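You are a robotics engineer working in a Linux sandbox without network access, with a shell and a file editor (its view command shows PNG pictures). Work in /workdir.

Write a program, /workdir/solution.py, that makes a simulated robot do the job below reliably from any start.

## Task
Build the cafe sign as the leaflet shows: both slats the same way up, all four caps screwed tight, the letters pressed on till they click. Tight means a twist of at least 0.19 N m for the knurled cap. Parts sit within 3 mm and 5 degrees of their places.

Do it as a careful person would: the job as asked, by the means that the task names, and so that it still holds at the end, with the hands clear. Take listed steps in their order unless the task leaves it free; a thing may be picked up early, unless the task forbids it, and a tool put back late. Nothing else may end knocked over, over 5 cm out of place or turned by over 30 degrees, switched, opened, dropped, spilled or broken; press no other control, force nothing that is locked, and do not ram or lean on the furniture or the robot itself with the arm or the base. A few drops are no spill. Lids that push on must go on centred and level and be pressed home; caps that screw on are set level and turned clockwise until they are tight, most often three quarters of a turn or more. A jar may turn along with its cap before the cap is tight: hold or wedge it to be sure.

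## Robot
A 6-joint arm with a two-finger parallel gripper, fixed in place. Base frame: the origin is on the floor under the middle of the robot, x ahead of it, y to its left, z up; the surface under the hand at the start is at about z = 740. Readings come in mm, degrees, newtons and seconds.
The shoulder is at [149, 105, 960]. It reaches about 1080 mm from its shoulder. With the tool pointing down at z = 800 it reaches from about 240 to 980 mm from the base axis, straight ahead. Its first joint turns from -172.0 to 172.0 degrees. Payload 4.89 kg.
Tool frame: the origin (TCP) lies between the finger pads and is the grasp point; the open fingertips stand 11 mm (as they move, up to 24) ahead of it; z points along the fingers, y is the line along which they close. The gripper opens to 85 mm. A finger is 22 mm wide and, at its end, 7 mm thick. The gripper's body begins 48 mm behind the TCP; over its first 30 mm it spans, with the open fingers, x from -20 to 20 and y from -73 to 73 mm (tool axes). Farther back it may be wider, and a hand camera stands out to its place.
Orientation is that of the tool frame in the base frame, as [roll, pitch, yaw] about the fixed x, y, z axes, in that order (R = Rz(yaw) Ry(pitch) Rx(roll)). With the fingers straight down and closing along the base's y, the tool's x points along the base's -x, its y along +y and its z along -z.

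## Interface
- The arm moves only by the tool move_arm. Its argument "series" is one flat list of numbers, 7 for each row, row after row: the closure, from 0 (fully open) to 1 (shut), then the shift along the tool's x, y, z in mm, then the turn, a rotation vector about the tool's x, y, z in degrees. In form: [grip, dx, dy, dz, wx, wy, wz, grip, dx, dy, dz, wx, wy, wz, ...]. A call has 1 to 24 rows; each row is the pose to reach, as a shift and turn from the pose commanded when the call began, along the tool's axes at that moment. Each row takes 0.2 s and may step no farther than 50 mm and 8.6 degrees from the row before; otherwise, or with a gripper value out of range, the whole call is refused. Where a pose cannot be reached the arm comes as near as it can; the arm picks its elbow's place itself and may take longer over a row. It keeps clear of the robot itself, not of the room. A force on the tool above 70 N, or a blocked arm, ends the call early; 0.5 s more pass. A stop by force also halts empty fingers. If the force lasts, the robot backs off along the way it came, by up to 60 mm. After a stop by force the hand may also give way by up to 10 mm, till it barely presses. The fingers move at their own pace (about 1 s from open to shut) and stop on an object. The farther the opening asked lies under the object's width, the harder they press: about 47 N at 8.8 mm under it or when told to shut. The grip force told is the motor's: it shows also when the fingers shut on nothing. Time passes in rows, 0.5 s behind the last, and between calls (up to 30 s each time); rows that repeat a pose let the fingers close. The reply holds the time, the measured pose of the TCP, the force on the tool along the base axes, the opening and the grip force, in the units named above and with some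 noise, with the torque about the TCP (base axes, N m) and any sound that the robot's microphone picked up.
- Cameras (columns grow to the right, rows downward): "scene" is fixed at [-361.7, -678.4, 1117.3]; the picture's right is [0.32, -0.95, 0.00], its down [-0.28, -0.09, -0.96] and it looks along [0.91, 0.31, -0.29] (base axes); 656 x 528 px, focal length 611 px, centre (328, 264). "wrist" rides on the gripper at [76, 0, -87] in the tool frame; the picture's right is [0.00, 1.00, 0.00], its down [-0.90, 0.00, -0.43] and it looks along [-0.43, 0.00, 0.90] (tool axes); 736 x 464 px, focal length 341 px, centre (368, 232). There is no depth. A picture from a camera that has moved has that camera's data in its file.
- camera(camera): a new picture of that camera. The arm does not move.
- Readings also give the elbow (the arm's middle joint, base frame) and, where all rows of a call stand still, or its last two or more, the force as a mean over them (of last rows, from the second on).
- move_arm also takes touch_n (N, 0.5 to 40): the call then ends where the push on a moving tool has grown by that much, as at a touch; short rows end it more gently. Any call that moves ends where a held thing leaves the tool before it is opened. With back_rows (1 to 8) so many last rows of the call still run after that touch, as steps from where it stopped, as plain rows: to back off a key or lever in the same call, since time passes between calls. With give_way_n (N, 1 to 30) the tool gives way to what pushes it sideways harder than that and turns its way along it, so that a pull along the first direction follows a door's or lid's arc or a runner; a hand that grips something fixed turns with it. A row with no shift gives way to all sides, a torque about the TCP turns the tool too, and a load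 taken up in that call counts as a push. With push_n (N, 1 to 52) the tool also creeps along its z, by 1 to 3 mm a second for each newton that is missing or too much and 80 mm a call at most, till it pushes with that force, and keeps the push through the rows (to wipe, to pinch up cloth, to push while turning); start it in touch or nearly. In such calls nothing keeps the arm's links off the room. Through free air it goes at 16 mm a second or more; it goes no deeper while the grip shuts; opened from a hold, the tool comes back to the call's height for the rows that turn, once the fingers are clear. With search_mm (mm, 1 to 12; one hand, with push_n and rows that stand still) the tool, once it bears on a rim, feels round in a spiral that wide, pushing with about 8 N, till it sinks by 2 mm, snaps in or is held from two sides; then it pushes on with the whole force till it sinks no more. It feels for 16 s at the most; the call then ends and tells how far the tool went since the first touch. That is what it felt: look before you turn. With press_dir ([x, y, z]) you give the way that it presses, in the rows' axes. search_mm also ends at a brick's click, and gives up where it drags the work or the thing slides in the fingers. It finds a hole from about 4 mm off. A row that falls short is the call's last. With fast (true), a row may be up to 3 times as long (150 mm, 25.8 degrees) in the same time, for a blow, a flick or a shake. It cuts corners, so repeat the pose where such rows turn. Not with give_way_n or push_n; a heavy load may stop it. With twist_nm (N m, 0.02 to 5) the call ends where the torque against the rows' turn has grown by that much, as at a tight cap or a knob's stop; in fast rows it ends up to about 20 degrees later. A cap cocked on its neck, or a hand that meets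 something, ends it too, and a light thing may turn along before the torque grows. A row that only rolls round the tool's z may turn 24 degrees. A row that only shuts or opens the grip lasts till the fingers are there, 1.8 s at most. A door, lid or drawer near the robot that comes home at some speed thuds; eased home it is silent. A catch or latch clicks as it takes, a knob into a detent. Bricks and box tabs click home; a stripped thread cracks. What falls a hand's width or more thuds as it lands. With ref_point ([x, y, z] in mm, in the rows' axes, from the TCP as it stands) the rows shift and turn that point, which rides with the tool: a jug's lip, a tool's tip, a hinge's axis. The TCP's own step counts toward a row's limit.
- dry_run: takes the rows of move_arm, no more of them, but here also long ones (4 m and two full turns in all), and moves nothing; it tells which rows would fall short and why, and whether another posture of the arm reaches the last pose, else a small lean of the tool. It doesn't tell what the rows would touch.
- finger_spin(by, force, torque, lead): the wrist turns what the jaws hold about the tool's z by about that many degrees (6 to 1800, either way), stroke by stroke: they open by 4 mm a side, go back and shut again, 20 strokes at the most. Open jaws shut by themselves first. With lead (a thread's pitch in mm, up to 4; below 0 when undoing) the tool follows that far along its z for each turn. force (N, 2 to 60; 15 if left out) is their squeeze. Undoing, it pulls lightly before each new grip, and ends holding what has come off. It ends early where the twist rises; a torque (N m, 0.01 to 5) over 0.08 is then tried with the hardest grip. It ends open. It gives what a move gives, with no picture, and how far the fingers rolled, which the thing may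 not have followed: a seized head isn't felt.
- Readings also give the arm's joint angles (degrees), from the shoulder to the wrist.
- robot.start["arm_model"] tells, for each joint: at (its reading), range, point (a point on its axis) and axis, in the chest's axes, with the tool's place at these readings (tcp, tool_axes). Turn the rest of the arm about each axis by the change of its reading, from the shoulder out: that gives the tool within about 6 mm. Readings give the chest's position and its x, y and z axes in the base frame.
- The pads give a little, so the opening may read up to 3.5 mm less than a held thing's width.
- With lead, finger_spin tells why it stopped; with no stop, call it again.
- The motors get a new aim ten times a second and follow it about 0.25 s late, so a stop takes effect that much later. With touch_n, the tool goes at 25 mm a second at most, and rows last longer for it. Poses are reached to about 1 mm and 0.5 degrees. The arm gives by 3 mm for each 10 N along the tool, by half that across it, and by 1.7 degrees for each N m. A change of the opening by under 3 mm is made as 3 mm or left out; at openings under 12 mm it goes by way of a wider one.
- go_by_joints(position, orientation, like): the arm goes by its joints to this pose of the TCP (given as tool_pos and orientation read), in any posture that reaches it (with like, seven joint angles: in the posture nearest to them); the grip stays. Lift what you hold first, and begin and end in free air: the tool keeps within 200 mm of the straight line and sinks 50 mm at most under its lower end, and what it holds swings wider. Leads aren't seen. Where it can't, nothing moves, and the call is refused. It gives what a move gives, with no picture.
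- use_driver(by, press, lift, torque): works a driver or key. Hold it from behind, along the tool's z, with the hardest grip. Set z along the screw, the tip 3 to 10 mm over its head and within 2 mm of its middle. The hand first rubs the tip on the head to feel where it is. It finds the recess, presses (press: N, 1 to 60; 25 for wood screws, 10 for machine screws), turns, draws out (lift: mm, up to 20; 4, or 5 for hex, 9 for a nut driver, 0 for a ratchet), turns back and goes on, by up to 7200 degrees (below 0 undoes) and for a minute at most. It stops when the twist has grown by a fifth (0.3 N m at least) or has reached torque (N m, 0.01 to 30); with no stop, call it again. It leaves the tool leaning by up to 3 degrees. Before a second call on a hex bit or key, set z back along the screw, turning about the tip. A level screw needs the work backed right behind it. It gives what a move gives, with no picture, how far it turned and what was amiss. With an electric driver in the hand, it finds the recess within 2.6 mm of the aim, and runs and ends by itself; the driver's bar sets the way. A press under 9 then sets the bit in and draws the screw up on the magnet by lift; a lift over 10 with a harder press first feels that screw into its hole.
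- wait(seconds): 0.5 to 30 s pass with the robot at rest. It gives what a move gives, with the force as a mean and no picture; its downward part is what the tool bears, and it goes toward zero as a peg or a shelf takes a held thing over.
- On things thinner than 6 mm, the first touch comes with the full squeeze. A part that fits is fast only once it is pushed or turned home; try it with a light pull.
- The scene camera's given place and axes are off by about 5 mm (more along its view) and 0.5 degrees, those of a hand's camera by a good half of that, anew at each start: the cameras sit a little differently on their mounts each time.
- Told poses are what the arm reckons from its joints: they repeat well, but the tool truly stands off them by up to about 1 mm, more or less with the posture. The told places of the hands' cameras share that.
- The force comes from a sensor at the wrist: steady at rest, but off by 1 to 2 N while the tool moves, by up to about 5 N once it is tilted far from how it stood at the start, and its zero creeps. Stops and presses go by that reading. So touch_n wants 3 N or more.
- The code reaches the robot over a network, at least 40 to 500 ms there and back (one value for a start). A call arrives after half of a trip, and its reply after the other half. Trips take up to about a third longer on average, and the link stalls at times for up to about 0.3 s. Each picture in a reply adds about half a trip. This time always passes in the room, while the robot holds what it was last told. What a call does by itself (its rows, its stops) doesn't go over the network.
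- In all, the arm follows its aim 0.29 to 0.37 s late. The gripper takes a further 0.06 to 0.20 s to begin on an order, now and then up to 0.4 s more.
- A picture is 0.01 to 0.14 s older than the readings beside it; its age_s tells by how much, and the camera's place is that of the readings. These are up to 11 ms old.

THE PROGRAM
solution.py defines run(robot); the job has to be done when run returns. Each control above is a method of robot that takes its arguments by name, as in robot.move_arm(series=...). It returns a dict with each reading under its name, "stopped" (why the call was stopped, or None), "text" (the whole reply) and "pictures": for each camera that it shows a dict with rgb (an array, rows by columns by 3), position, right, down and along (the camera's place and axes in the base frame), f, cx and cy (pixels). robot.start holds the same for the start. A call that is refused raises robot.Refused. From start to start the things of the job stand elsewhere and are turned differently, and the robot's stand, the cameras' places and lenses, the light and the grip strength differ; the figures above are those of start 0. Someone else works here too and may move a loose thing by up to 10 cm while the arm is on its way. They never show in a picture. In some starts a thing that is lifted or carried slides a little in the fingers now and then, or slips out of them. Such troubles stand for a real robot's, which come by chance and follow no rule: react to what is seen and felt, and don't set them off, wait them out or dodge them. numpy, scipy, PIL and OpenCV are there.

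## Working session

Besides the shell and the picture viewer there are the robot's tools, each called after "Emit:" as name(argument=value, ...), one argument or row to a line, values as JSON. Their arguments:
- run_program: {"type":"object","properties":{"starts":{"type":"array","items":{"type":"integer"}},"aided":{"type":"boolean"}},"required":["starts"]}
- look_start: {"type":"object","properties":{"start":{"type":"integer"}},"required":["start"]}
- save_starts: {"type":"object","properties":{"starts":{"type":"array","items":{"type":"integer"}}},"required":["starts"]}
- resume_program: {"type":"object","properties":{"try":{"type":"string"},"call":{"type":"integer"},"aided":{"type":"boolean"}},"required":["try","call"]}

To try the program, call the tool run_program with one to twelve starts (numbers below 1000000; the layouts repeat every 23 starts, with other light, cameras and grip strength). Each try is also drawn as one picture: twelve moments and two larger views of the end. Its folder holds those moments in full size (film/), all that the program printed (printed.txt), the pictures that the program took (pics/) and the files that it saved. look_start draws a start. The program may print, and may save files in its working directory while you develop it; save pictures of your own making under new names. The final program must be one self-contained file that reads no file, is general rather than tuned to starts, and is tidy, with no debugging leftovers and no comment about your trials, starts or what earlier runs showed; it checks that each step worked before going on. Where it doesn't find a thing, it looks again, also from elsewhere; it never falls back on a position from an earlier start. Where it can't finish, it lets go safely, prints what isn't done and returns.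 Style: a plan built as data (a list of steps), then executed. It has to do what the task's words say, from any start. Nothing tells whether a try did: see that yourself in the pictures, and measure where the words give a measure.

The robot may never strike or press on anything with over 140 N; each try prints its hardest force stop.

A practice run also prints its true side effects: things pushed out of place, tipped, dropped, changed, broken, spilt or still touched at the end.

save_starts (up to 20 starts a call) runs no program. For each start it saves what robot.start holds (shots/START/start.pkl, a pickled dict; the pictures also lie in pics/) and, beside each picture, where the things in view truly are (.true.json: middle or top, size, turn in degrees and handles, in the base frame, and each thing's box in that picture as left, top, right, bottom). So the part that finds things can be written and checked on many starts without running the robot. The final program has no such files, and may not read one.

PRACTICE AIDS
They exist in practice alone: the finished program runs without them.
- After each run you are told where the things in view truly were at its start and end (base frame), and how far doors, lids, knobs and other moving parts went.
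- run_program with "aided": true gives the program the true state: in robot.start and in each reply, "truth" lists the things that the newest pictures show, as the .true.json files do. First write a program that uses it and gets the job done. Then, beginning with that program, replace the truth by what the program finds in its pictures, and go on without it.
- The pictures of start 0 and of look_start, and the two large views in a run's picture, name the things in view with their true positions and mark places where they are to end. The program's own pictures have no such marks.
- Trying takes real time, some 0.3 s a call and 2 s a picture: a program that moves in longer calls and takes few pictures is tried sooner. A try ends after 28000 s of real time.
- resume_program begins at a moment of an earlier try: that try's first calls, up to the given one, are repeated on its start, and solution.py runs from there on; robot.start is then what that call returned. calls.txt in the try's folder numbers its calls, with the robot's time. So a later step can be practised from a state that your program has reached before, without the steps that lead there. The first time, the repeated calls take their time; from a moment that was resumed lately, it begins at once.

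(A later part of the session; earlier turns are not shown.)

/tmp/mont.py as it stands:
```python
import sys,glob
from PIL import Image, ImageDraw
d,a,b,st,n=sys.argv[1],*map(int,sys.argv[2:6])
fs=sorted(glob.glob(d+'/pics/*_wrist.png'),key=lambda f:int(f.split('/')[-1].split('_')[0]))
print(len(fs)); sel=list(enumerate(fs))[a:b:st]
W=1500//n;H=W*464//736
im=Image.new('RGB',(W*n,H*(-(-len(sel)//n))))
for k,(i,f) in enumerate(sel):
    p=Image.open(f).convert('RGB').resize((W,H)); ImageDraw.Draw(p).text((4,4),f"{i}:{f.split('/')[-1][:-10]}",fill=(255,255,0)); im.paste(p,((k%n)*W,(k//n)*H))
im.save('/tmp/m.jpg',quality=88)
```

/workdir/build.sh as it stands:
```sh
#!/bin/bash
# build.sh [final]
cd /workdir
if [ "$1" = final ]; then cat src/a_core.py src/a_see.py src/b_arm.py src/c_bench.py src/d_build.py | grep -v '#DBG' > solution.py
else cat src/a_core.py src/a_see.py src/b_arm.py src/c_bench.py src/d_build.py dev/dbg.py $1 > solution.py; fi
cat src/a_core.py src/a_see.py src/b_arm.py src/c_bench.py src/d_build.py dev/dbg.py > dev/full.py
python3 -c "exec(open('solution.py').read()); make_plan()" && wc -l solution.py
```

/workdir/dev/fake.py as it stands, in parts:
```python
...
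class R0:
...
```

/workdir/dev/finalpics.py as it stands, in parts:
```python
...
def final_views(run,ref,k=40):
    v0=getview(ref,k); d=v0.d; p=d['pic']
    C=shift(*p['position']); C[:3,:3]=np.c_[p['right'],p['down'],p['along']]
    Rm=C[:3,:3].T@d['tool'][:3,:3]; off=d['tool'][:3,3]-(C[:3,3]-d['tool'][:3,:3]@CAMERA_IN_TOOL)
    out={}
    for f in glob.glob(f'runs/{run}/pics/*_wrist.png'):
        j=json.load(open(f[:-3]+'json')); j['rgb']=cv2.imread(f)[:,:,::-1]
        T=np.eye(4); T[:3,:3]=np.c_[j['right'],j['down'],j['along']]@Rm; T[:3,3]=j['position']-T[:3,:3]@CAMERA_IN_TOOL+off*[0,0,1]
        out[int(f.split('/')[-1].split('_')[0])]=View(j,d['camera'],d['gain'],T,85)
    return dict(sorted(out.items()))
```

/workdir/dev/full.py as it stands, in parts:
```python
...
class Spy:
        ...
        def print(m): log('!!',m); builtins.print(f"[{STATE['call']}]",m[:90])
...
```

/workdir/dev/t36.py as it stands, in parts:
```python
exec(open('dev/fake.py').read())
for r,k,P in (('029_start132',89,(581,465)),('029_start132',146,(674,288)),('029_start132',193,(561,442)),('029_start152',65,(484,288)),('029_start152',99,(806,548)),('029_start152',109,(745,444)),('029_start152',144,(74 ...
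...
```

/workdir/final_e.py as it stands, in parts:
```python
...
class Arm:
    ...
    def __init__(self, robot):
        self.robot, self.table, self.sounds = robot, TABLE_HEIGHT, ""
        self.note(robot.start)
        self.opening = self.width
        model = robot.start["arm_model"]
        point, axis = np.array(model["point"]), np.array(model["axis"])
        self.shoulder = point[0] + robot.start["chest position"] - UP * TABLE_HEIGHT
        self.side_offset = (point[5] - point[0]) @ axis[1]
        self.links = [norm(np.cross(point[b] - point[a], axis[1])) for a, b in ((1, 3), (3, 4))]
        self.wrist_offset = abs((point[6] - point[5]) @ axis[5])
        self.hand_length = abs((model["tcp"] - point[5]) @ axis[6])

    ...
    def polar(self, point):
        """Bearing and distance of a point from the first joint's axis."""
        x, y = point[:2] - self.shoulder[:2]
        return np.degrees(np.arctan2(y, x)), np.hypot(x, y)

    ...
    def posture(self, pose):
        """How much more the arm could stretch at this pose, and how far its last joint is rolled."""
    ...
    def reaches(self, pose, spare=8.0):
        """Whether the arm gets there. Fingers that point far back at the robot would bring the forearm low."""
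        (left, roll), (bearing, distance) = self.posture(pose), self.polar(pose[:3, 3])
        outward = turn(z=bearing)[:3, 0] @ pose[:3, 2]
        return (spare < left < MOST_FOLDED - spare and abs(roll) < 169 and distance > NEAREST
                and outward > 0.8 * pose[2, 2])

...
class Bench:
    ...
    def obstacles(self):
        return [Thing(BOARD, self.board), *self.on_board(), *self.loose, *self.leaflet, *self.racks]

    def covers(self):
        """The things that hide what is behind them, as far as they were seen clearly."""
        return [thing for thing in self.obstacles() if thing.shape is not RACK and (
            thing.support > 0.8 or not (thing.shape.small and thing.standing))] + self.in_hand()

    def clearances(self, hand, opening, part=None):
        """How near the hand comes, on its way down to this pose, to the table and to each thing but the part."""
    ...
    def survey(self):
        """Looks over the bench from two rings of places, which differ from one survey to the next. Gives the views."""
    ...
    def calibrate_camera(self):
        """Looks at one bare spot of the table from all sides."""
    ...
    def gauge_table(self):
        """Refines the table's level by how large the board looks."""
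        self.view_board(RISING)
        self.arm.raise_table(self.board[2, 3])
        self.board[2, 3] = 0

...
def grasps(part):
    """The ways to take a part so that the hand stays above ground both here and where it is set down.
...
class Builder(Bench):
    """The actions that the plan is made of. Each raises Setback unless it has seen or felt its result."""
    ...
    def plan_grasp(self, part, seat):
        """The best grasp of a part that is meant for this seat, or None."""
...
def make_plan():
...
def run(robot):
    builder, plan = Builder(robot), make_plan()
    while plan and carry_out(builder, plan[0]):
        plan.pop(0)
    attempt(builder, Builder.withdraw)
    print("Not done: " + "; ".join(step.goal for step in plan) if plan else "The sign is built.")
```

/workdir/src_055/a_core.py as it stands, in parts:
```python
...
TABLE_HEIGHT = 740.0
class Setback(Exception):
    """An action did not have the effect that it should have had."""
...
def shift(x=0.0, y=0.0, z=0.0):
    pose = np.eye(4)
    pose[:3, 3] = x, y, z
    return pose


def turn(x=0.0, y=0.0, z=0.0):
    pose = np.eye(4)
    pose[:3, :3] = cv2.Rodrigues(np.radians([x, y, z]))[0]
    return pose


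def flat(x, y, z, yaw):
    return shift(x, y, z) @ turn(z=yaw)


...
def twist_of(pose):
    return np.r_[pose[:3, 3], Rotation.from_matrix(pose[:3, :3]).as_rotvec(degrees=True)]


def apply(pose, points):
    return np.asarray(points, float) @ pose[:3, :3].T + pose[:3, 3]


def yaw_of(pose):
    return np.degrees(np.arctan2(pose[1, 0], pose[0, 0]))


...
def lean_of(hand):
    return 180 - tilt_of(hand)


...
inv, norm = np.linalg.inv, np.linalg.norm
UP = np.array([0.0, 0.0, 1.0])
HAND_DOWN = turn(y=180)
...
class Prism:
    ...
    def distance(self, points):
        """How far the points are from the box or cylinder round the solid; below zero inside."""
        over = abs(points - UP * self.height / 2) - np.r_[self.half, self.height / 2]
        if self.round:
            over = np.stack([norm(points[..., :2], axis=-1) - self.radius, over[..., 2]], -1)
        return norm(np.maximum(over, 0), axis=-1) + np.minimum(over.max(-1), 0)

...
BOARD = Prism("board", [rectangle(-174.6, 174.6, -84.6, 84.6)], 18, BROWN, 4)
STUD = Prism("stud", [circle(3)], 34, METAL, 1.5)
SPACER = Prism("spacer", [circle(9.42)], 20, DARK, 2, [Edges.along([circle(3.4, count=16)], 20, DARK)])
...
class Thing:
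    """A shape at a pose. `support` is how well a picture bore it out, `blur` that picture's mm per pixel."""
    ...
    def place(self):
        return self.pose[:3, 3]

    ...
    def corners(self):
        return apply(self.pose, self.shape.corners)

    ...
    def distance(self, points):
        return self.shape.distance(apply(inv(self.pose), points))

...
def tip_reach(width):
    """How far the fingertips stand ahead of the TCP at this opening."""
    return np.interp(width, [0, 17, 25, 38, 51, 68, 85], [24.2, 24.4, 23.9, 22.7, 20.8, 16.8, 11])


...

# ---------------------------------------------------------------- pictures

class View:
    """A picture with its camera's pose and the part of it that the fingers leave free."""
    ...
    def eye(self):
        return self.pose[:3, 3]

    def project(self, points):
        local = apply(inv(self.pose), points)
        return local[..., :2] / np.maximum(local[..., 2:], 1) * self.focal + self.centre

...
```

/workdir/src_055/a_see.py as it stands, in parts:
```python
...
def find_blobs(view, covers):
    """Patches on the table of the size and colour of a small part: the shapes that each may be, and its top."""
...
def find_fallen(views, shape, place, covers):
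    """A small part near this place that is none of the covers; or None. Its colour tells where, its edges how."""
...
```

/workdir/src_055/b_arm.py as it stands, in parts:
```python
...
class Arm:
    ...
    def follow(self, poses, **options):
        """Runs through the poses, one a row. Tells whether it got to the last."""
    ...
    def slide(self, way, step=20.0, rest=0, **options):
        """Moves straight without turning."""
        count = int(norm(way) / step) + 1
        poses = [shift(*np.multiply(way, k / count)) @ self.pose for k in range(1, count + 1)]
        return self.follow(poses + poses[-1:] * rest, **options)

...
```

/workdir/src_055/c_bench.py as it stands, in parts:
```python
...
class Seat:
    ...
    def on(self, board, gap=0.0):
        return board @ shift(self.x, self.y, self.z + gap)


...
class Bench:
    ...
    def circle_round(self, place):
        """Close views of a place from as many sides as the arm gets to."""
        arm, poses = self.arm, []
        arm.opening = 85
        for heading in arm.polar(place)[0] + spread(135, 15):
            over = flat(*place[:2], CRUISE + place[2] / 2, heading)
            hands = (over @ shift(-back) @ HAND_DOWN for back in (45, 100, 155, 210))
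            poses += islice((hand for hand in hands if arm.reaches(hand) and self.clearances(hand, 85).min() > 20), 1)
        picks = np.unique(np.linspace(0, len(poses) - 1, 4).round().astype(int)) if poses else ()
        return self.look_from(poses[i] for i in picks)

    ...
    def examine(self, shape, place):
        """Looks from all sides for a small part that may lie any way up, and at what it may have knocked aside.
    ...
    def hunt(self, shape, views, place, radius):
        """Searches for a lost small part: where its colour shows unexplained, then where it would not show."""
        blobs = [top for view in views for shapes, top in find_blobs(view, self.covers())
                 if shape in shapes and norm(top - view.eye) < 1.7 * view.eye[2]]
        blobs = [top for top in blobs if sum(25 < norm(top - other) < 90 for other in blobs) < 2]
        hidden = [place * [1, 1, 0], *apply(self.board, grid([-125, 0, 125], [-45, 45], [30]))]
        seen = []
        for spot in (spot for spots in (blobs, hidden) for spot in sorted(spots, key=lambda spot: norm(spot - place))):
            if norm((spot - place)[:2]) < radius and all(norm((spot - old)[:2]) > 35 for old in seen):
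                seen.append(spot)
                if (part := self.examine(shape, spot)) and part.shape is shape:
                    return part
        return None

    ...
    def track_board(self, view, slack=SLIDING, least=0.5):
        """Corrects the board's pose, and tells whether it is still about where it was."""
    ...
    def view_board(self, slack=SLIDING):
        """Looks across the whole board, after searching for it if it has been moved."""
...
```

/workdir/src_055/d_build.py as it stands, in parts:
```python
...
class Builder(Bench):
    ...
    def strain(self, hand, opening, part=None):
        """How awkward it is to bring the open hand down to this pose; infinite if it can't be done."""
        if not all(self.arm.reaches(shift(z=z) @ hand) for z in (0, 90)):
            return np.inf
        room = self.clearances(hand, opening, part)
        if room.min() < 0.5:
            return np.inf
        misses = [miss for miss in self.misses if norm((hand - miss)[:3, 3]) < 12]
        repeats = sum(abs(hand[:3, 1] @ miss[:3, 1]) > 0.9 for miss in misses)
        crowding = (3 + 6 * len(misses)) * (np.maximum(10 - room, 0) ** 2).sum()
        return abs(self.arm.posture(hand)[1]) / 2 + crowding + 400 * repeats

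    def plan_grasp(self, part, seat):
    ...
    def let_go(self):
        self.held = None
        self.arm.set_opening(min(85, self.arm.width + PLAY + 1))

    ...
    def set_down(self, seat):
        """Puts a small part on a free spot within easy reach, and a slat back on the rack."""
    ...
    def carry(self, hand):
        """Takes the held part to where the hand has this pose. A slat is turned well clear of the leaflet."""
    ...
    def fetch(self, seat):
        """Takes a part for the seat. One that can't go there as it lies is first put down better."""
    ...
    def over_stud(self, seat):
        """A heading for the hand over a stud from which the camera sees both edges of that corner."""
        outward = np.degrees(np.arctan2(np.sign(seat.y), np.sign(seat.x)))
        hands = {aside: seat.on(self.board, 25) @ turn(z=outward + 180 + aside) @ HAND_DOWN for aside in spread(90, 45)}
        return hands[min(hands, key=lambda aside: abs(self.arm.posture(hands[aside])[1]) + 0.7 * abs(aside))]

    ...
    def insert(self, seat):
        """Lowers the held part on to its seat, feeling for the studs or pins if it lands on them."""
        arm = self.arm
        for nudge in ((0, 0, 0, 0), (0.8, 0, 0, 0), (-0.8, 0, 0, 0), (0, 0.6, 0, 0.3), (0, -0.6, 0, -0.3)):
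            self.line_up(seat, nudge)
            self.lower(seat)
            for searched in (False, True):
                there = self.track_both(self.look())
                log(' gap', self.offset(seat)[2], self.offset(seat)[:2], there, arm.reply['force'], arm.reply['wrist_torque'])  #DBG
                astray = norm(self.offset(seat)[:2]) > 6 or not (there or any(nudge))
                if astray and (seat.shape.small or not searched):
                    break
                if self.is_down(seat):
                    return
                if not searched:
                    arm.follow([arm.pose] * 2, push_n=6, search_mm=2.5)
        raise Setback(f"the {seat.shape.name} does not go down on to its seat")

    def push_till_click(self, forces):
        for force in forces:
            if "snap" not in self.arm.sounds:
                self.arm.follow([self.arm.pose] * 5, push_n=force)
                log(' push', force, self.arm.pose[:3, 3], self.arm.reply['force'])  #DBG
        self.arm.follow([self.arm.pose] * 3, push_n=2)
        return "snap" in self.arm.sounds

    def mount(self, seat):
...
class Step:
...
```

View /tmp/m.jpg

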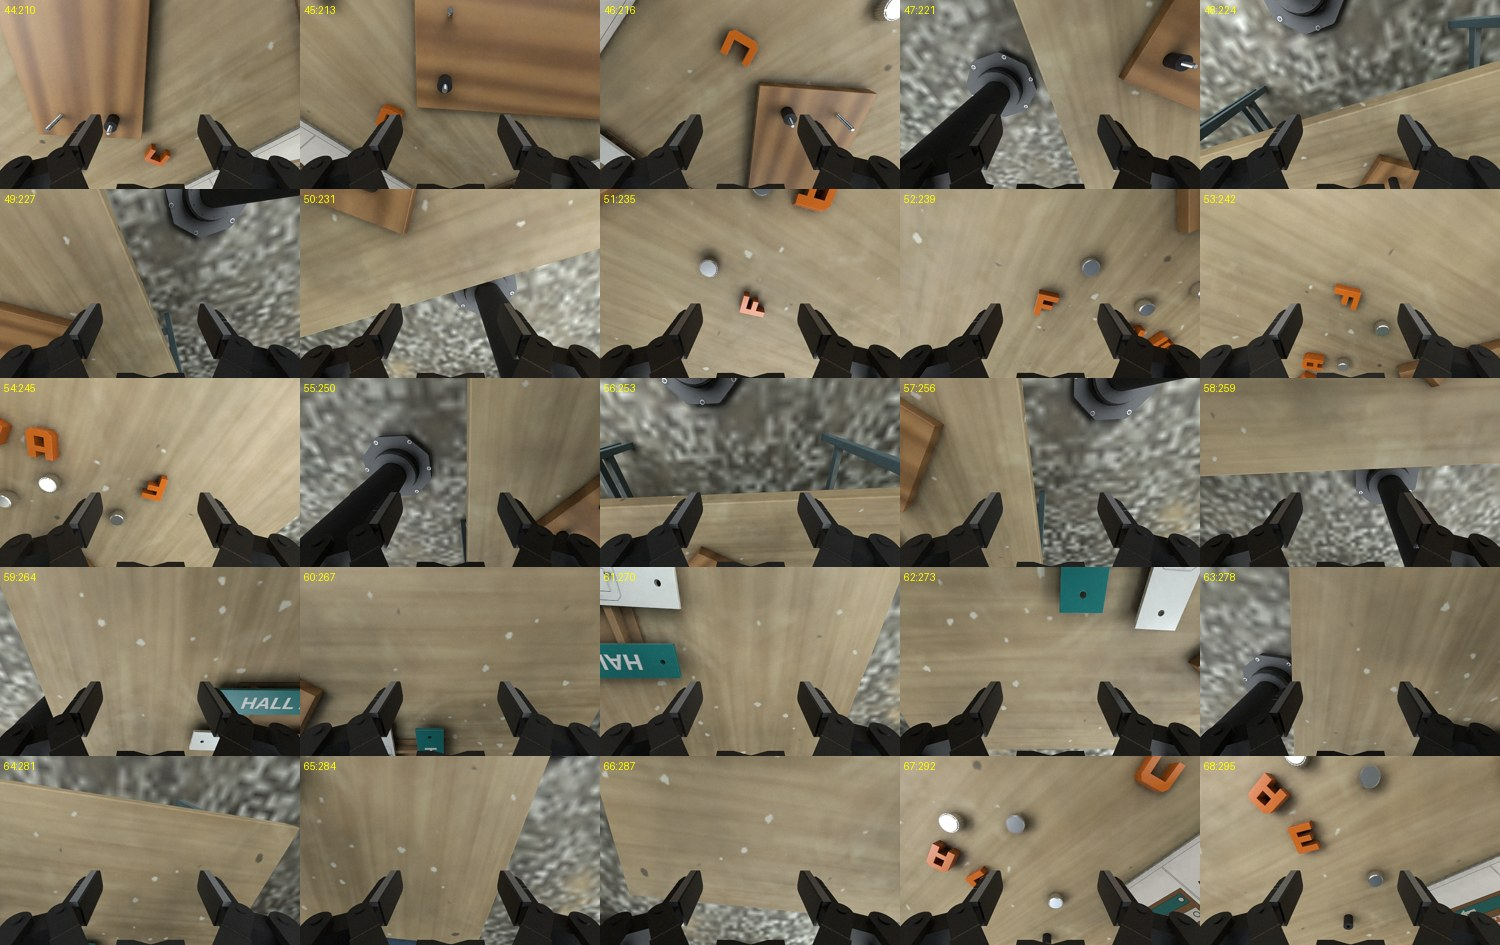

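```bash
cd /workdir && md5sum solution.py final_e.py && cat > dev/replay.py <<'E'
"""Offline bench from the pictures of a final-build run."""
import sys; sys.argv=['x']; exec(open('dev/fake.py').read())
import json
def pics(run):
    fs=sorted(glob.glob(f'runs/{run}/pics/*_wrist.png'),key=lambda f:int(f.split('/')[-1].split('_')[0]))
    return fs
def load(f):
    p=json.load(open(f[:-4]+'.json')); p['rgb']=cv2.imread(f)[:,:,::-1].copy(); return p
def replay(run):
    n=int(run.split('start')[-1]); r=R0(n); fs=pics(run)
    ref=Builder(r); rel=inv(View(r.start['pictures']['wrist']).told)@ref.arm.pose
    r.start['pictures']={'wrist':load(fs[0]),'scene':load(f'runs/{run}/pics/000_scene.png')}
    b=Builder(r); b.k=0
    def view(k,width=85):
        p=load(fs[k]); tool=shift(z=TABLE_HEIGHT-b.arm.table)@View(p).told@rel
        u,_,v=np.linalg.svd(tool[:3,:3]); tool[:3,:3]=u@v
        b.arm.pose=tool
        return View(p,b.camera,b.gain,tool,width)
    def look(pose=None,height=0):
        b.k+=1; return view(b.k,b.arm.opening)
    b.view,b.look,b.travel=view,look,lambda *a,**k:None
    b.survey(); b.calibrate_camera(); b.gauge_table()
    print('pics used',b.k); return b
E
cat > /tmp/r375.py <<'E'
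exec(open('dev/replay.py').read())
b=replay('055_start375')
print('shoulder',b.arm.shoulder,'leaflet',[(twist_of(t.pose),t.corners.min(0),t.corners.max(0)) for t in b.leaflet])
seats=[s.arguments[0] for s in make_plan() if s.arguments]
b.fitted=seats[:3]; b.loose=[t for t in b.loose if t.shape is not SPACER]
for k in range(66,100):
    v=b.view(k); print(k,b.arm.pose[:3,3],round(yaw_of(b.arm.pose)),v.project(np.array([910,679,10.])))
part=find_fallen([b.view(k) for k in range(67,71)],SPACER,np.array([910,679,10.]),b.covers())
print('found',part and (part.middle,part.pose[2,:3],part.support))
part=Thing(SPACER,flat(910,679,0,0)); b.loose.append(part)
print('leaflet dist',[t.distance(part.middle) for t in b.leaflet],b.arm.polar(part.middle))
print('grasp',b.plan_grasp(part,seats[3]))
rows=[]
for g in grasps(part):
    h=part.pose@g.hand
    if all(b.arm.reaches(shift(z=z)@h) for z in (0,90)):
        c=b.clearances(h,g.opening,part); rows.append((c.min(),c.argmin(),lean_of(h),b.arm.posture(h)[1],g.cost))
print(len(rows)); print(np.array(sorted(rows)[::-1][:8])); print([t.shape.name for t in b.obstacles() if t is not part])
E
python3 /tmp/r375.py 2>&1 | cut -c1-260; sed -n '/^def find_leaflet/,/^def racks/p' src/a_see.py; grep -n "^LEAFLET" -B1 -A3 src/a_core.py; python3 /tmp/mont.py runs/055_start375 67 79 1 4
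```

```text
c8b2f660ee3f348f66928aee40cff47c  solution.py
c8b2f660ee3f348f66928aee40cff47c  final_e.py
0 0s p0 spot board 1.50
0 0s p0 spot board 1.53
0 0s p0 spot leaflet 1.43
0 0s p0 leaflet [-2.40 0.32 2.11 -0.08 -0.36 -0.14] 0.99
0 0s p0 spot teal slat 1.32
0 0s p0  slat teal slat [272.71 919.61 16.00 0.00 0.00 44.32] 0.99
0 0s p0 spot white slat 1.56
0 0s p0  slat white slat [331.43 832.35 16.00 0.00 0.00 41.77] 0.99
0 0s p0 survey 8 [416.49 565.46 0.00 0.00 0.00 5.62] [[teal slat 273.00 920.00 0.99] [white slat 331.00 832.00 0.99] [cap 609.00 377.00 1.00] [letter C 626.00 701.00 0.96] [letter A 760.00 423.00 0.86] [letter E 800.00 477.00 0.99] [spacer 755.00 322.00 1.00] 
0 0s p0 cal 313 [-1.13 1.78 -1.69 0.24 0.11 -0.04 0.99] 0.20
0 0s p0 cal 303 [-1.24 1.95 -1.49 0.29 0.16 -0.09 0.94] 0.20
0 0s p0  board [-0.20 -1.24 0.04] 1.00
0 0s p0  gauge -0.32
pics used 16
shoulder [ 60.1   0.  220.2] leaflet [(array([778.72, 954.27,  80.27,  60.39, -21.28, -34.71]), array([501.47, 683.08, -53.43]), array([ 989.06, 1142.17,  268.59]))]
66 [-28.05 786.38 106.66] 53 [ 68826.3 -36712.2]
67 [723.73 581.36 104.62] -176 [467.8  431.79]
68 [785.4  540.65 106.95] -161 [480.95 404.79]
69 [830.45 476.15 106.76] -131 [451.4  438.23]
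70 [839.13 403.65 107.38] -116 [426.45 485.87]
71 [935.09 585.85  34.52] -140 [556.27 276.22]
72 [415.86 562.85 159.31] -84 [-254.6   260.35]
73 [734.98 578.64 105.12] -176 [477.07 421.7 ]
74 [745.33 525.03 103.98] -161 [477.17 441.69]
75 [805.17 435.28 104.11] -131 [457.08 474.4 ]
76 [850.04 404.24 104.68] -116 [440.85 488.01]
77 [742.22 456.85 305.42] -146 [430.23 330.  ]
78 [717.15 596.69 107.77] -156 [363.08 440.14]
79 [746.54 550.34 107.09] -141 [366.04 440.36]
80 [785.82 511.7  106.91] -126 [365.02 439.96]
81 [734.35 578.13  99.74] -176 [478.22 427.86]
82 [745.48 525.44  99.81] -161 [479.28 445.78]
83 [805.53 435.07  99.58] -131 [458.95 481.05]
84 [850.77 404.56  99.37] -116 [442.05 493.56]
85 [717.86 595.63 104.75] -156 [365.4  442.73]
86 [746.26 548.5  104.97] -141 [367.71 443.14]
87 [785.23 509.65 104.97] -126 [366.65 445.11]
88 [700.64 512.75 304.21] -141 [365.47 332.13]
89 [717.37 595.51 107.62] -157 [367.97 439.88]
90 [746.36 549.21 106.51] -141 [365.45 441.2 ]
91 [784.96 511.46 107.61] -126 [365.3  441.34]
92 [718.4  595.37 104.71] -156 [367.27 443.89]
93 [746.09 548.22 104.62] -141 [367.87 442.78]
94 [784.91 511.06 104.13] -126 [364.41 445.14]
95 [700.63 511.77 304.82] -142 [367.1  331.77]
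96 [717.13 595.43 106.79] -156 [365.19 442.38]
97 [745.65 549.86 107.49] -141 [365.59 440.68]
98 [784.75 511.07 106.96] -126 [365.28 439.3 ]
99 [718.22 595.65 105.27] -156 [367.15 443.4 ]
found None
leaflet dist [np.float64(59.6509535854201)] (np.float64(38.62197026005592), np.float64(1087.8285756496746))
grasp None
0
[]
['board', 'stud', 'stud', 'stud', 'stud', 'spacer', 'spacer', 'spacer', 'teal slat', 'white slat', 'cap', 'letter C', 'letter A', 'letter E', 'cap', 'cap', 'letter F', 'cap', 'leaflet', 'rack', 'rail', 'rail']
def find_leaflet(views, near):
    """The leaning leaflet, as a box that takes in its stand; in a list, which is empty if none is seen."""
    foot = spot_large(views, LEAFLET, near, 600)
    if foot is None:
        return []
    rough = foot @ turn(x=63) @ shift(y=150)
    page = best(fit(views, LEAFLET_PAGE, rough @ shift(x), (10, 2, 3, 0.3, 1, 1), reaches=(10, 6, 3))
                for x in spread(75, 15))
    log('leaflet', twist_of(inv(rough) @ page.pose), page.support)  #DBG
    return [Thing(LEAFLET, (page.pose if page.support > 0.5 else rough) @ shift(z=-LEAFLET.height))]


def racks_under(slats):
282-TEAL_SLAT = Prism("teal slat", [SLAT_LOOP], 5, GREEN, 4, [Edges.along(ARROW_LOOPS, 5, INK)])
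283:LEAFLET = Prism("leaflet", [rectangle(-215, 215, -150, 150)], 120, PALE, 20)
284:LEAFLET_PAGE = Prism("page", [rectangle(-210, 210, -148.5, 148.5)], 1, PALE, 10)
285-RACK = Prism("rack", [rectangle(-130, 130, -98, 98)], 16, BROWN, 20)
286-RAIL = Prism("rail", [rectangle(-6, 6, -80, 80)], 16, BROWN, 20)
287-
872
```

View /tmp/m.jpg

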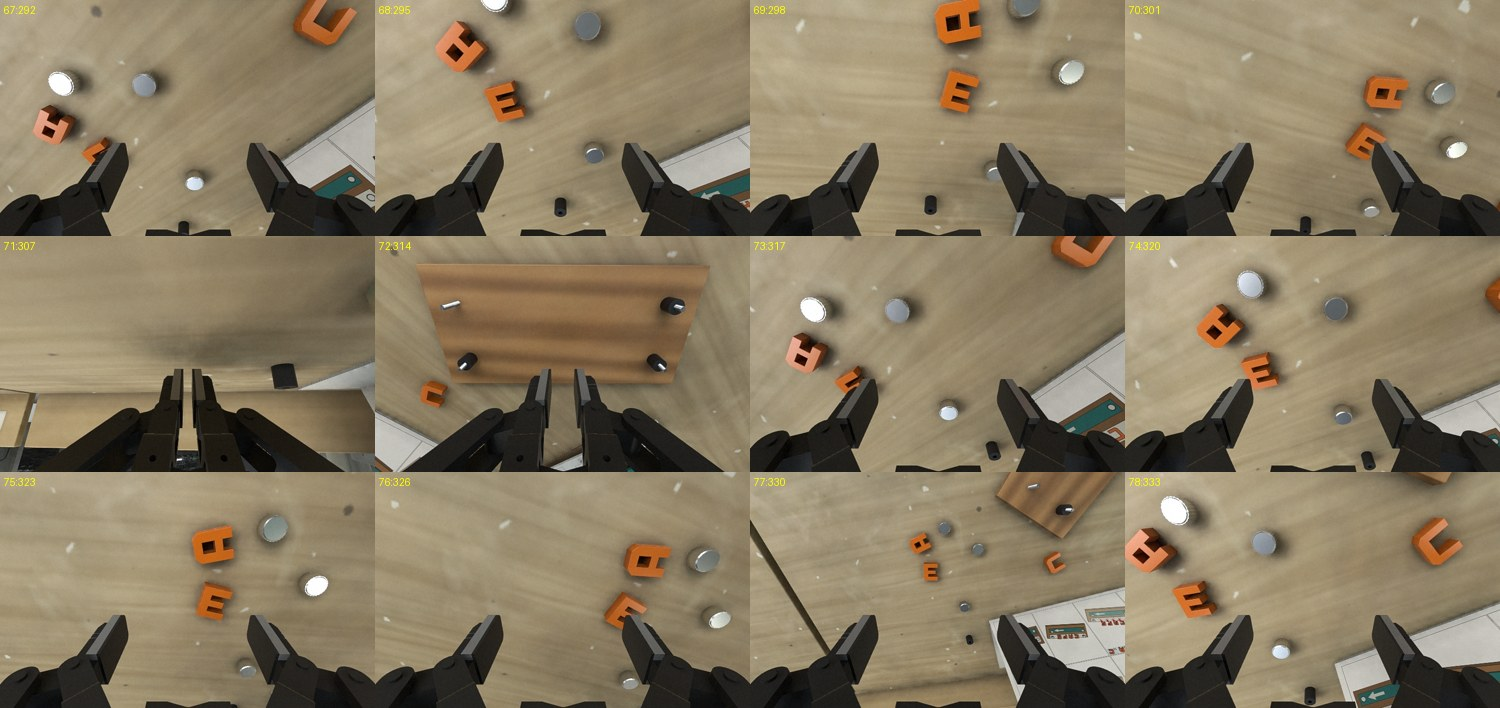

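```bash
cd /workdir && cat > /tmp/r375.py <<'E'
exec(open('dev/replay.py').read())
log=lambda *a:None
b=replay('055_start375'); a=b.arm
print('links',a.links,a.wrist_offset,a.hand_length,a.side_offset,tip_reach(18.8),tip_reach(29))
seats=[s.arguments[0] for s in make_plan() if s.arguments]
b.fitted=seats[:3]; b.loose=[t for t in b.loose if t.shape is not SPACER]
for ks in ((78,79,80),(85,86,87),(89,90,91)):
    part=find_fallen([b.view(k) for k in ks],SPACER,np.array([910,679,10.]),b.covers())
    print('found',part and (part.middle,part.pose[2,:3],part.support))
for xy in ((944,592),(910,679)):
    part=Thing(SPACER,flat(*xy,0,0)); rows=[]
    for g in grasps(part):
        h=part.pose@g.hand
        l,r=a.posture(h)
        if l>-8: rows.append((l,a.posture(shift(z=90)@h)[0],r,lean_of(h),b.clearances(h,g.opening,part).min(),g.cost,*apply(inv(h),part.middle),h[2,3],g.up[2]))
    print(xy,a.polar(part.middle)); print(np.array(sorted(rows)[::-1][:10]))
E
python3 /tmp/r375.py 2>&1 | cut -c1-200; sed -n '/def follow/,$p' src/b_arm.py
```

```text
pics used 16
links [np.float64(425.0161734657812), np.float64(392.0407798572682)] 99.99563999999995 242.01543999999998 133.9905 24.287499999999998 23.53076923076923
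found None
found None
found None
(944, 592) (np.float64(33.81255486239085), np.float64(1063.8342023078596))
[[  27.37   40.6  -171.25   60.     10.93 1364.97   -2.63    0.     24.78   24.67    0.  ]
 [  26.65   39.97 -177.81   60.      5.76 1364.84   -2.64    0.     24.77   24.67    0.  ]
 [  26.53   35.62 -169.62   52.5    17.25 1372.99   -1.18   -0.     25.58   26.51    0.  ]
 [  25.74   34.97 -177.39   52.5    16.89 1372.87   -1.19    0.     25.57   26.51    0.  ]
 [  25.07   30.24 -168.21   45.     17.61 1418.93    4.79    0.     30.18   27.95    0.  ]
 [  24.41   29.73 -177.03   45.     17.61 1418.82    4.78    0.     30.17   27.95    0.  ]
 [  21.63   34.5  -164.11   60.     16.85 1364.97   -2.63    0.     24.78   24.67    0.  ]
 [  21.5    30.2  -161.32   52.5    17.25 1372.99   -1.18   -0.     25.58   26.51    0.  ]
 [  21.4    34.53 -171.32   60.      8.83  480.     -5.65    0.     19.55   24.67    1.  ]
 [  20.69   33.91 -177.82   60.      5.76  480.     -5.65    0.     19.55   24.67    1.  ]]
(910, 679) (np.float64(38.62197026005592), np.float64(1087.8285756496746))
[[   4.02   16.94 -174.59   60.     -3.6  1364.97   -2.63    0.     24.78   24.67    0.  ]
 [   2.88   11.79 -173.56   52.5    -5.82 1372.99   -1.18    0.     25.58   26.51    0.  ]
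 [   1.3     6.42 -172.66   45.     -3.49 1418.93    4.79    0.     30.18   27.95    0.  ]
 [   1.26   13.95 -167.84   60.      6.78 1364.97   -2.63   -0.     24.78   24.67    0.  ]
 [   0.54    9.21 -165.62   52.5     4.49 1372.99   -1.18   -0.     25.58   26.51    0.  ]
 [   0.13   13.02  179.02   60.    -13.88 1364.84   -2.64    0.     24.77   24.67    0.  ]
 [  -0.72    8.21  178.83   52.5   -12.97 1372.87   -1.19    0.     25.57   26.51    0.  ]
 [  -0.95    3.91 -163.72   45.      6.86 1418.93    4.79    0.     30.18   27.95    0.  ]
 [  -1.97    3.19  178.66   45.    -10.99 1418.82    4.78   -0.     30.17   27.95    0.  ]
 [  -1.98   10.83 -174.63   60.     -8.37  480.     -5.65   -0.     19.55   24.67    1.  ]]
    def follow(self, poses, **options):
        """Runs through the poses, one a row. Tells whether it got to the last."""
        closure = float(np.clip(1 - self.opening / 85, 0, 1))
        origin = self.pose
        for first in range(0, len(poses), 24):
            rows = poses[first:first + 24]
            series = [float(v) for row in rows for v in (closure, *twist_of(inv(origin) @ row))]
            self.note(self.robot.move_arm(series=series, **options))
            origin = rows[-1]
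            if self.reply["stopped"] or (not options and norm((self.pose - origin)[:3, 3]) > 10):
                log('   short', self.pose[:3, 3], origin[:3, 3], self.posture(self.pose), self.reply['joint angles']) if not self.reply["stopped"] else 0  #DBG
                return False
        return True

    def slide(self, way, step=20.0, rest=0, **options):
        """Moves straight without turning."""
        count = int(norm(way) / step) + 1
        poses = [shift(*np.multiply(way, k / count)) @ self.pose for k in range(1, count + 1)]
        return self.follow(poses + poses[-1:] * rest, **options)

    def set_opening(self, opening):
        self.opening = opening
        self.follow([self.pose] * 2)

    def roll(self, angle, rise=0.0, **options):
        """Turns the hand about its own axis; clockwise from above, if it points down."""
        shares = np.linspace(0, 1, int(abs(angle) / 23.5) + 2)[1:]
        return self.follow([shift(z=share * rise) @ self.pose @ turn(z=share * angle) for share in shares], **options)

    def feel_level(self, opening, depth):
        """The height of what the fingertips come down on within this depth."""
        self.set_opening(opening)
        self.slide(-depth * UP, 1.5, touch_n=4)
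        self.follow([self.pose] * 3, push_n=4)
        return self.pose[2, 3] - tip_reach(self.width)

    def settle(self, target, near=0.3, straight=0.15):
        """Takes out what a move has left over. The arm skips tiny moves, so each gets a detour."""
        for _ in range(8):
            spin = twist_of(inv(self.pose) @ target)[3:]
            log('   spin', spin)  #DBG
            if norm(spin * [0.4, 0.4, 1]) <= straight:
                break
            self.follow([self.pose @ turn(*spin - 1.5 * unit(spin))])
            self.follow([self.pose @ turn(*twist_of(inv(self.pose) @ target)[3:])] * 2)
        for _ in range(5):
            way = target[:3, 3] - self.pose[:3, 3]
            log('   way', way, twist_of(inv(self.pose) @ target)[3:])  #DBG
            if norm(way * [1, 1, 0.2]) <= near:
                break
            if way[2] > -1.5:
                self.slide(way + 3 * UP, rest=1)
            self.slide(target[:3, 3] - self.pose[:3, 3], rest=2)

    def attitude(self, pose):
        """Heading and lean of the hand. The heading is counted so that it never wraps the last joint."""
        lean = swing(-UP, pose[:3, 2])
        joint = self.polar(pose[:3, 3])[0] + self.posture(pose)[1]
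        return np.r_[joint + wrap(yaw_of(turn(*-lean) @ pose @ HAND_DOWN) - joint), lean]

    def route(self, start, end):
        """Rows along the straight line between two poses, bent where it would leave the arm's reach."""
        a, b = (np.r_[pose[:3, 3], self.attitude(pose)] for pose in (start, end))
        count = int(max(norm((b - a)[:3]) / 40, norm((b - a)[3:]) / 7.5)) + 2
        return [self.within_reach(shift(*row[:3]) @ turn(*row[4:]) @ turn(z=row[3]) @ HAND_DOWN)
                for row in np.linspace(a, b, count)[1:]]

    def path(self, stops, height):
        """Rows that rise to the height, pass over the stops and come down at the last one."""
        raised = [shift(z=max(0, height - pose[2, 3])) @ pose for pose in (self.pose, *stops)]
        poses, rows = [self.pose, *raised, stops[-1]], [self.pose]
        for start, end in zip(poses, poses[1:]):
            for row in () if np.allclose(start, end) else self.route(start, end):
                back = (rows[-1] - row)[:3, 3]
                rows += [shift(*share * back) @ row for share in np.linspace(1, 0, int(norm(back) / 46) + 2)[1:]]
        return rows[1:] + rows[-1:] * 2
```

```bash
cd /workdir && cat > /tmp/r371.py <<'E'
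exec(open('dev/replay.py').read())
log=lambda *a:None
b=replay('055_start371'); a=b.arm
seats=[s.arguments[0] for s in make_plan() if s.arguments]
if seats[0].on(b.board)[1,3]<100: b.board=b.board@turn(z=180)
b.fitted=seats[:1]; print('seat',seats[1].on(b.board)[:3,3]); print([(t.shape.name,t.place[:2].round()) for t in b.loose if t.shape is SPACER])
b.loose=[t for t in b.loose if not (t.shape is SPACER and t.place[0]>700)]
for k,w in ((31,20),(32,85),(41,85)):
    v=b.view(k,w); print(k,a.pose[:3,3],b.track_board(v) if k!=32 else '')
    print('  blobs',[top[:2].round() for sh,top in find_blobs(v,b.covers()) if SPACER in sh and norm(top-v.eye)<1.7*v.eye[2]])
    print('  no studs',[top[:2].round() for sh,top in find_blobs(v,[c for c in b.covers() if c.shape is not STUD]) if SPACER in sh and norm(top-v.eye)<1.7*v.eye[2]])
    print('  no board',[top[:2].round() for sh,top in find_blobs(v,[c for c in b.covers() if c.shape is not BOARD]) if SPACER in sh and norm(top-v.eye)<1.7*v.eye[2]])
for k in range(33,41): b.view(k); print(k,apply(a.pose,(-45,0,0)).round())
E
python3 /tmp/r371.py 2>&1 | cut -c1-300; sed -n '/def colours/,/^$/p' src/a_core.py; grep -n "^COLOURED" -A8 src/a_see.py; sed -n 9,37p src/a_see.py
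```

```text
pics used 15
seat [668.4  -41.15  18.  ]
[('spacer', array([501., -83.])), ('spacer', array([ 545., -259.])), ('spacer', array([816., -54.])), ('spacer', array([ 717., -213.]))]
31 [637.71  96.03 160.33] True
  blobs [array([584., 320.]), array([820.,  56.])]
  no studs [array([584., 320.]), array([820.,  56.])]
  no board [array([584., 320.]), array([658., -42.]), array([820.,  56.])]
32 [606.06 -37.54 305.41] 
  blobs [array([ 491., -133.]), array([ 577., -305.]), array([583., 321.]), array([811., 413.]), array([845.,  37.]), array([ 987., -287.]), array([1007., -299.])]
  no studs [array([ 491., -133.]), array([ 577., -305.]), array([583., 321.]), array([811., 413.]), array([845.,  37.]), array([ 987., -287.]), array([1007., -299.])]
  no board [array([ 491., -133.]), array([ 577., -305.]), array([583., 321.]), array([657., -39.]), array([811., 413.]), array([845.,  37.]), array([ 987., -287.]), array([1007., -299.])]
41 [637.46  97.13 160.13] True
  blobs [array([586., 320.]), array([630., 324.]), array([660., 326.]), array([696., 328.]), array([768., 332.]), array([840.,  38.])]
  no studs [array([586., 320.]), array([630., 324.]), array([660., 326.]), array([696., 328.]), array([768., 332.]), array([840.,  38.])]
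  no board [array([586., 320.]), array([630., 324.]), array([658., -44.]), array([660., 326.]), array([696., 328.]), array([768., 332.]), array([840.,  38.])]
33 [845.  39. 108.]
34 [843.  38. 108.]
35 [845.  35. 108.]
36 [846.  36. 108.]
37 [ 492. -132.  110.]
38 [ 490. -132.  107.]
39 [ 490. -135.  108.]
40 [ 492. -134.  108.]
    def colours(self, points, covers=()):
        """The colours at a lattice of points, and which of the points are in plain sight."""
        free, pixels = self.free.copy(), self.project(points)
        for cover in covers:
            self.blank(free, cover.corners)
        return sample(self.rgb, pixels), sample(free, pixels) > 0.99

28:COLOURED = {
29-    BOARD: lambda red, blue, light: (red > 0.06) & (blue < -0.08) & (light > -0.9),
30-    TEAL_SLAT: lambda red, blue, light: red < -0.3,
31-    WHITE_SLAT: lambda red, blue, light: (blue > 0.17) & (red > -0.3) & (light > 0),
32-    LEAFLET: lambda red, blue, light: (blue > 0.12) & (light > -0.3),
33-    SPACER: lambda red, blue, light: (blue > 0.1) & (red > -0.25) & (light < -0.45),
34-    CAP: lambda red, blue, light: (blue > 0.15) & (red > -0.35) & (red < 0.05),
35-    **dict.fromkeys(LETTERS.values(), lambda red, blue, light: red + 0.4 * np.minimum(blue + 0.3, 0.4).clip(0) > 0.33),
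36-}
def hues(rgb):
    """Redness, blueness and brightness; the table top has none of them."""
    red, green, blue = np.moveaxis(np.log(rgb / TABLE_COLOUR + 0.1).astype(np.float32), -1, 0)
    return red - green, blue - red, green


def lattice(centre, half, step):
    axis = spread(half, step)
    return (at_height(grid(axis, axis), 0) + centre).reshape(len(axis), len(axis), 3)


def disc(radius, step):
    return (norm(lattice(0, radius, step), axis=2) <= radius).astype(np.uint8)


def average(image, kernel):
    return cv2.filter2D(image.astype(np.float32), -1, kernel / kernel.sum())


COLOURED = {
    BOARD: lambda red, blue, light: (red > 0.06) & (blue < -0.08) & (light > -0.9),
    TEAL_SLAT: lambda red, blue, light: red < -0.3,
    WHITE_SLAT: lambda red, blue, light: (blue > 0.17) & (red > -0.3) & (light > 0),
    LEAFLET: lambda red, blue, light: (blue > 0.12) & (light > -0.3),
    SPACER: lambda red, blue, light: (blue > 0.1) & (red > -0.25) & (light < -0.45),
    CAP: lambda red, blue, light: (blue > 0.15) & (red > -0.35) & (red < 0.05),
    **dict.fromkeys(LETTERS.values(), lambda red, blue, light: red + 0.4 * np.minimum(blue + 0.3, 0.4).clip(0) > 0.33),
}
```

```bash
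cd /workdir && python3 - <<'E'
def sub(p,old,new):
    s=open(p).read(); assert s.count(old)==1,(p,old); open(p,'w').write(s.replace(old,new))
sub('src/c_bench.py',"""            hands = (over @ shift(-back) @ HAND_DOWN for back in (45, 100, 155, 210))
""","""            hands = (over @ shift(-back) @ turn(y=-lean) @ HAND_DOWN
                     for back, lean in ((45, 0), (100, 0), (155, 0), (100, 25), (155, 25)))
""")
sub('src/c_bench.py',"""        blobs = [top for view in views for shapes, top in find_blobs(view, self.covers())
""","""        covers = [thing for thing in self.covers() if not (thing.shape is BOARD and shape is SPACER)]
        blobs = [top for view in views for shapes, top in find_blobs(view, covers)
""")
sub('src/d_build.py',"""        if not all(self.arm.reaches(shift(z=z) @ hand) for z in (0, 90)):
            return np.inf
""","""        poses = hand, shift(z=90) @ hand
        if not all(self.arm.reaches(pose, spare=0) for pose in poses):
            return np.inf
""")
sub('src/d_build.py',"""        return abs(self.arm.posture(hand)[1]) / 2 + crowding + 400 * repeats
""","""        at_limit = not all(map(self.arm.reaches, poses))
        return abs(self.arm.posture(hand)[1]) / 2 + crowding + 400 * repeats + 5000 * at_limit
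""")
sub('src/d_build.py',"""                    arm.follow([arm.pose] * 2, push_n=6, search_mm=2.5)
        raise Setback(f"the {seat.shape.name} does not go down on to its seat")
""","""                    arm.follow([arm.pose] * 2, push_n=6, search_mm=2.5)
        if seat.shape.round:
            self.look_for_blocker(seat)
        raise Setback(f"the {seat.shape.name} does not go down on to its seat")

    def look_for_blocker(self, seat):
        \"\"\"Puts the held part aside and looks whether another of its kind has fallen beside the stud.\"\"\"
        self.set_down(seat)
        self.view_board()
        self.examine(seat.shape, seat.on(self.board)[:3, 3])
""")
E
cat > dev/block.py <<'E'


def plant(builder, seat, aside):
    builder.fetch(seat)
    arm = builder.arm
    spin = turn(z=yaw_of(inv(builder.board) @ builder.over_stud(seat) @ builder.held.pose))
    builder.carry(seat.on(builder.board, 40) @ shift(-np.sign(seat.x) * aside) @ spin @ inv(builder.held.pose))
    arm.slide(-43 * UP, 2, touch_n=4)
    builder.let_go()
    builder.view_board()
    log('PLANTED', seat.shape.name)
_plan, _run = make_plan, run
def make_plan():
    plan = []
    for step in _plan():
        if step.goal == 'put a spacer on the upper right stud': plan.append(Step('plant', plant, (step.arguments[0], 14.5)))
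        if step.goal in ('set a cap on the upper left stud', 'set a cap on the lower left stud'): plan.append(Step('plant', plant, (step.arguments[0], 18)))
        if 'letter' not in step.goal: plan.append(step)
    return plan
def run(robot): _run(Spy(robot))
E
cat > dev/spy.py <<'E'


_run = run
def run(robot): _run(Spy(robot))
E
grep -n "Spy" src/*.py; ./build.sh dev/block.py
```

```text
src/d_build.py:642:    robot = Spy(robot)  #DBG
1975 solution.py
```

```bash
cd /workdir && sed -i '/^def run(robot): _run/d' dev/block.py && rm -f dev/spy.py && diff -r src_055 src; ./build.sh dev/block.py
```

```text
diff -r src_055/c_bench.py src/c_bench.py
104c104,105
<             hands = (over @ shift(-back) @ HAND_DOWN for back in (45, 100, 155, 210))
---
>             hands = (over @ shift(-back) @ turn(y=-lean) @ HAND_DOWN
>                      for back, lean in ((45, 0), (100, 0), (155, 0), (100, 25), (155, 25)))
172c173,174
<         blobs = [top for view in views for shapes, top in find_blobs(view, self.covers())
---
>         covers = [thing for thing in self.covers() if not (thing.shape is BOARD and shape is SPACER)]
>         blobs = [top for view in views for shapes, top in find_blobs(view, covers)
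diff -r src_055/d_build.py src/d_build.py
98c98,99
<         if not all(self.arm.reaches(shift(z=z) @ hand) for z in (0, 90)):
---
>         poses = hand, shift(z=90) @ hand
>         if not all(self.arm.reaches(pose, spare=0) for pose in poses):
106c107,108
<         return abs(self.arm.posture(hand)[1]) / 2 + crowding + 400 * repeats
---
>         at_limit = not all(map(self.arm.reaches, poses))
>         return abs(self.arm.posture(hand)[1]) / 2 + crowding + 400 * repeats + 5000 * at_limit
392a395,396
>         if seat.shape.round:
>             self.look_for_blocker(seat)
393a398,403
> 
>     def look_for_blocker(self, seat):
>         """Puts the held part aside and looks whether another of its kind has fallen beside the stud."""
>         self.set_down(seat)
>         self.view_board()
>         self.examine(seat.shape, seat.on(self.board)[:3, 3])
1974 solution.py
```

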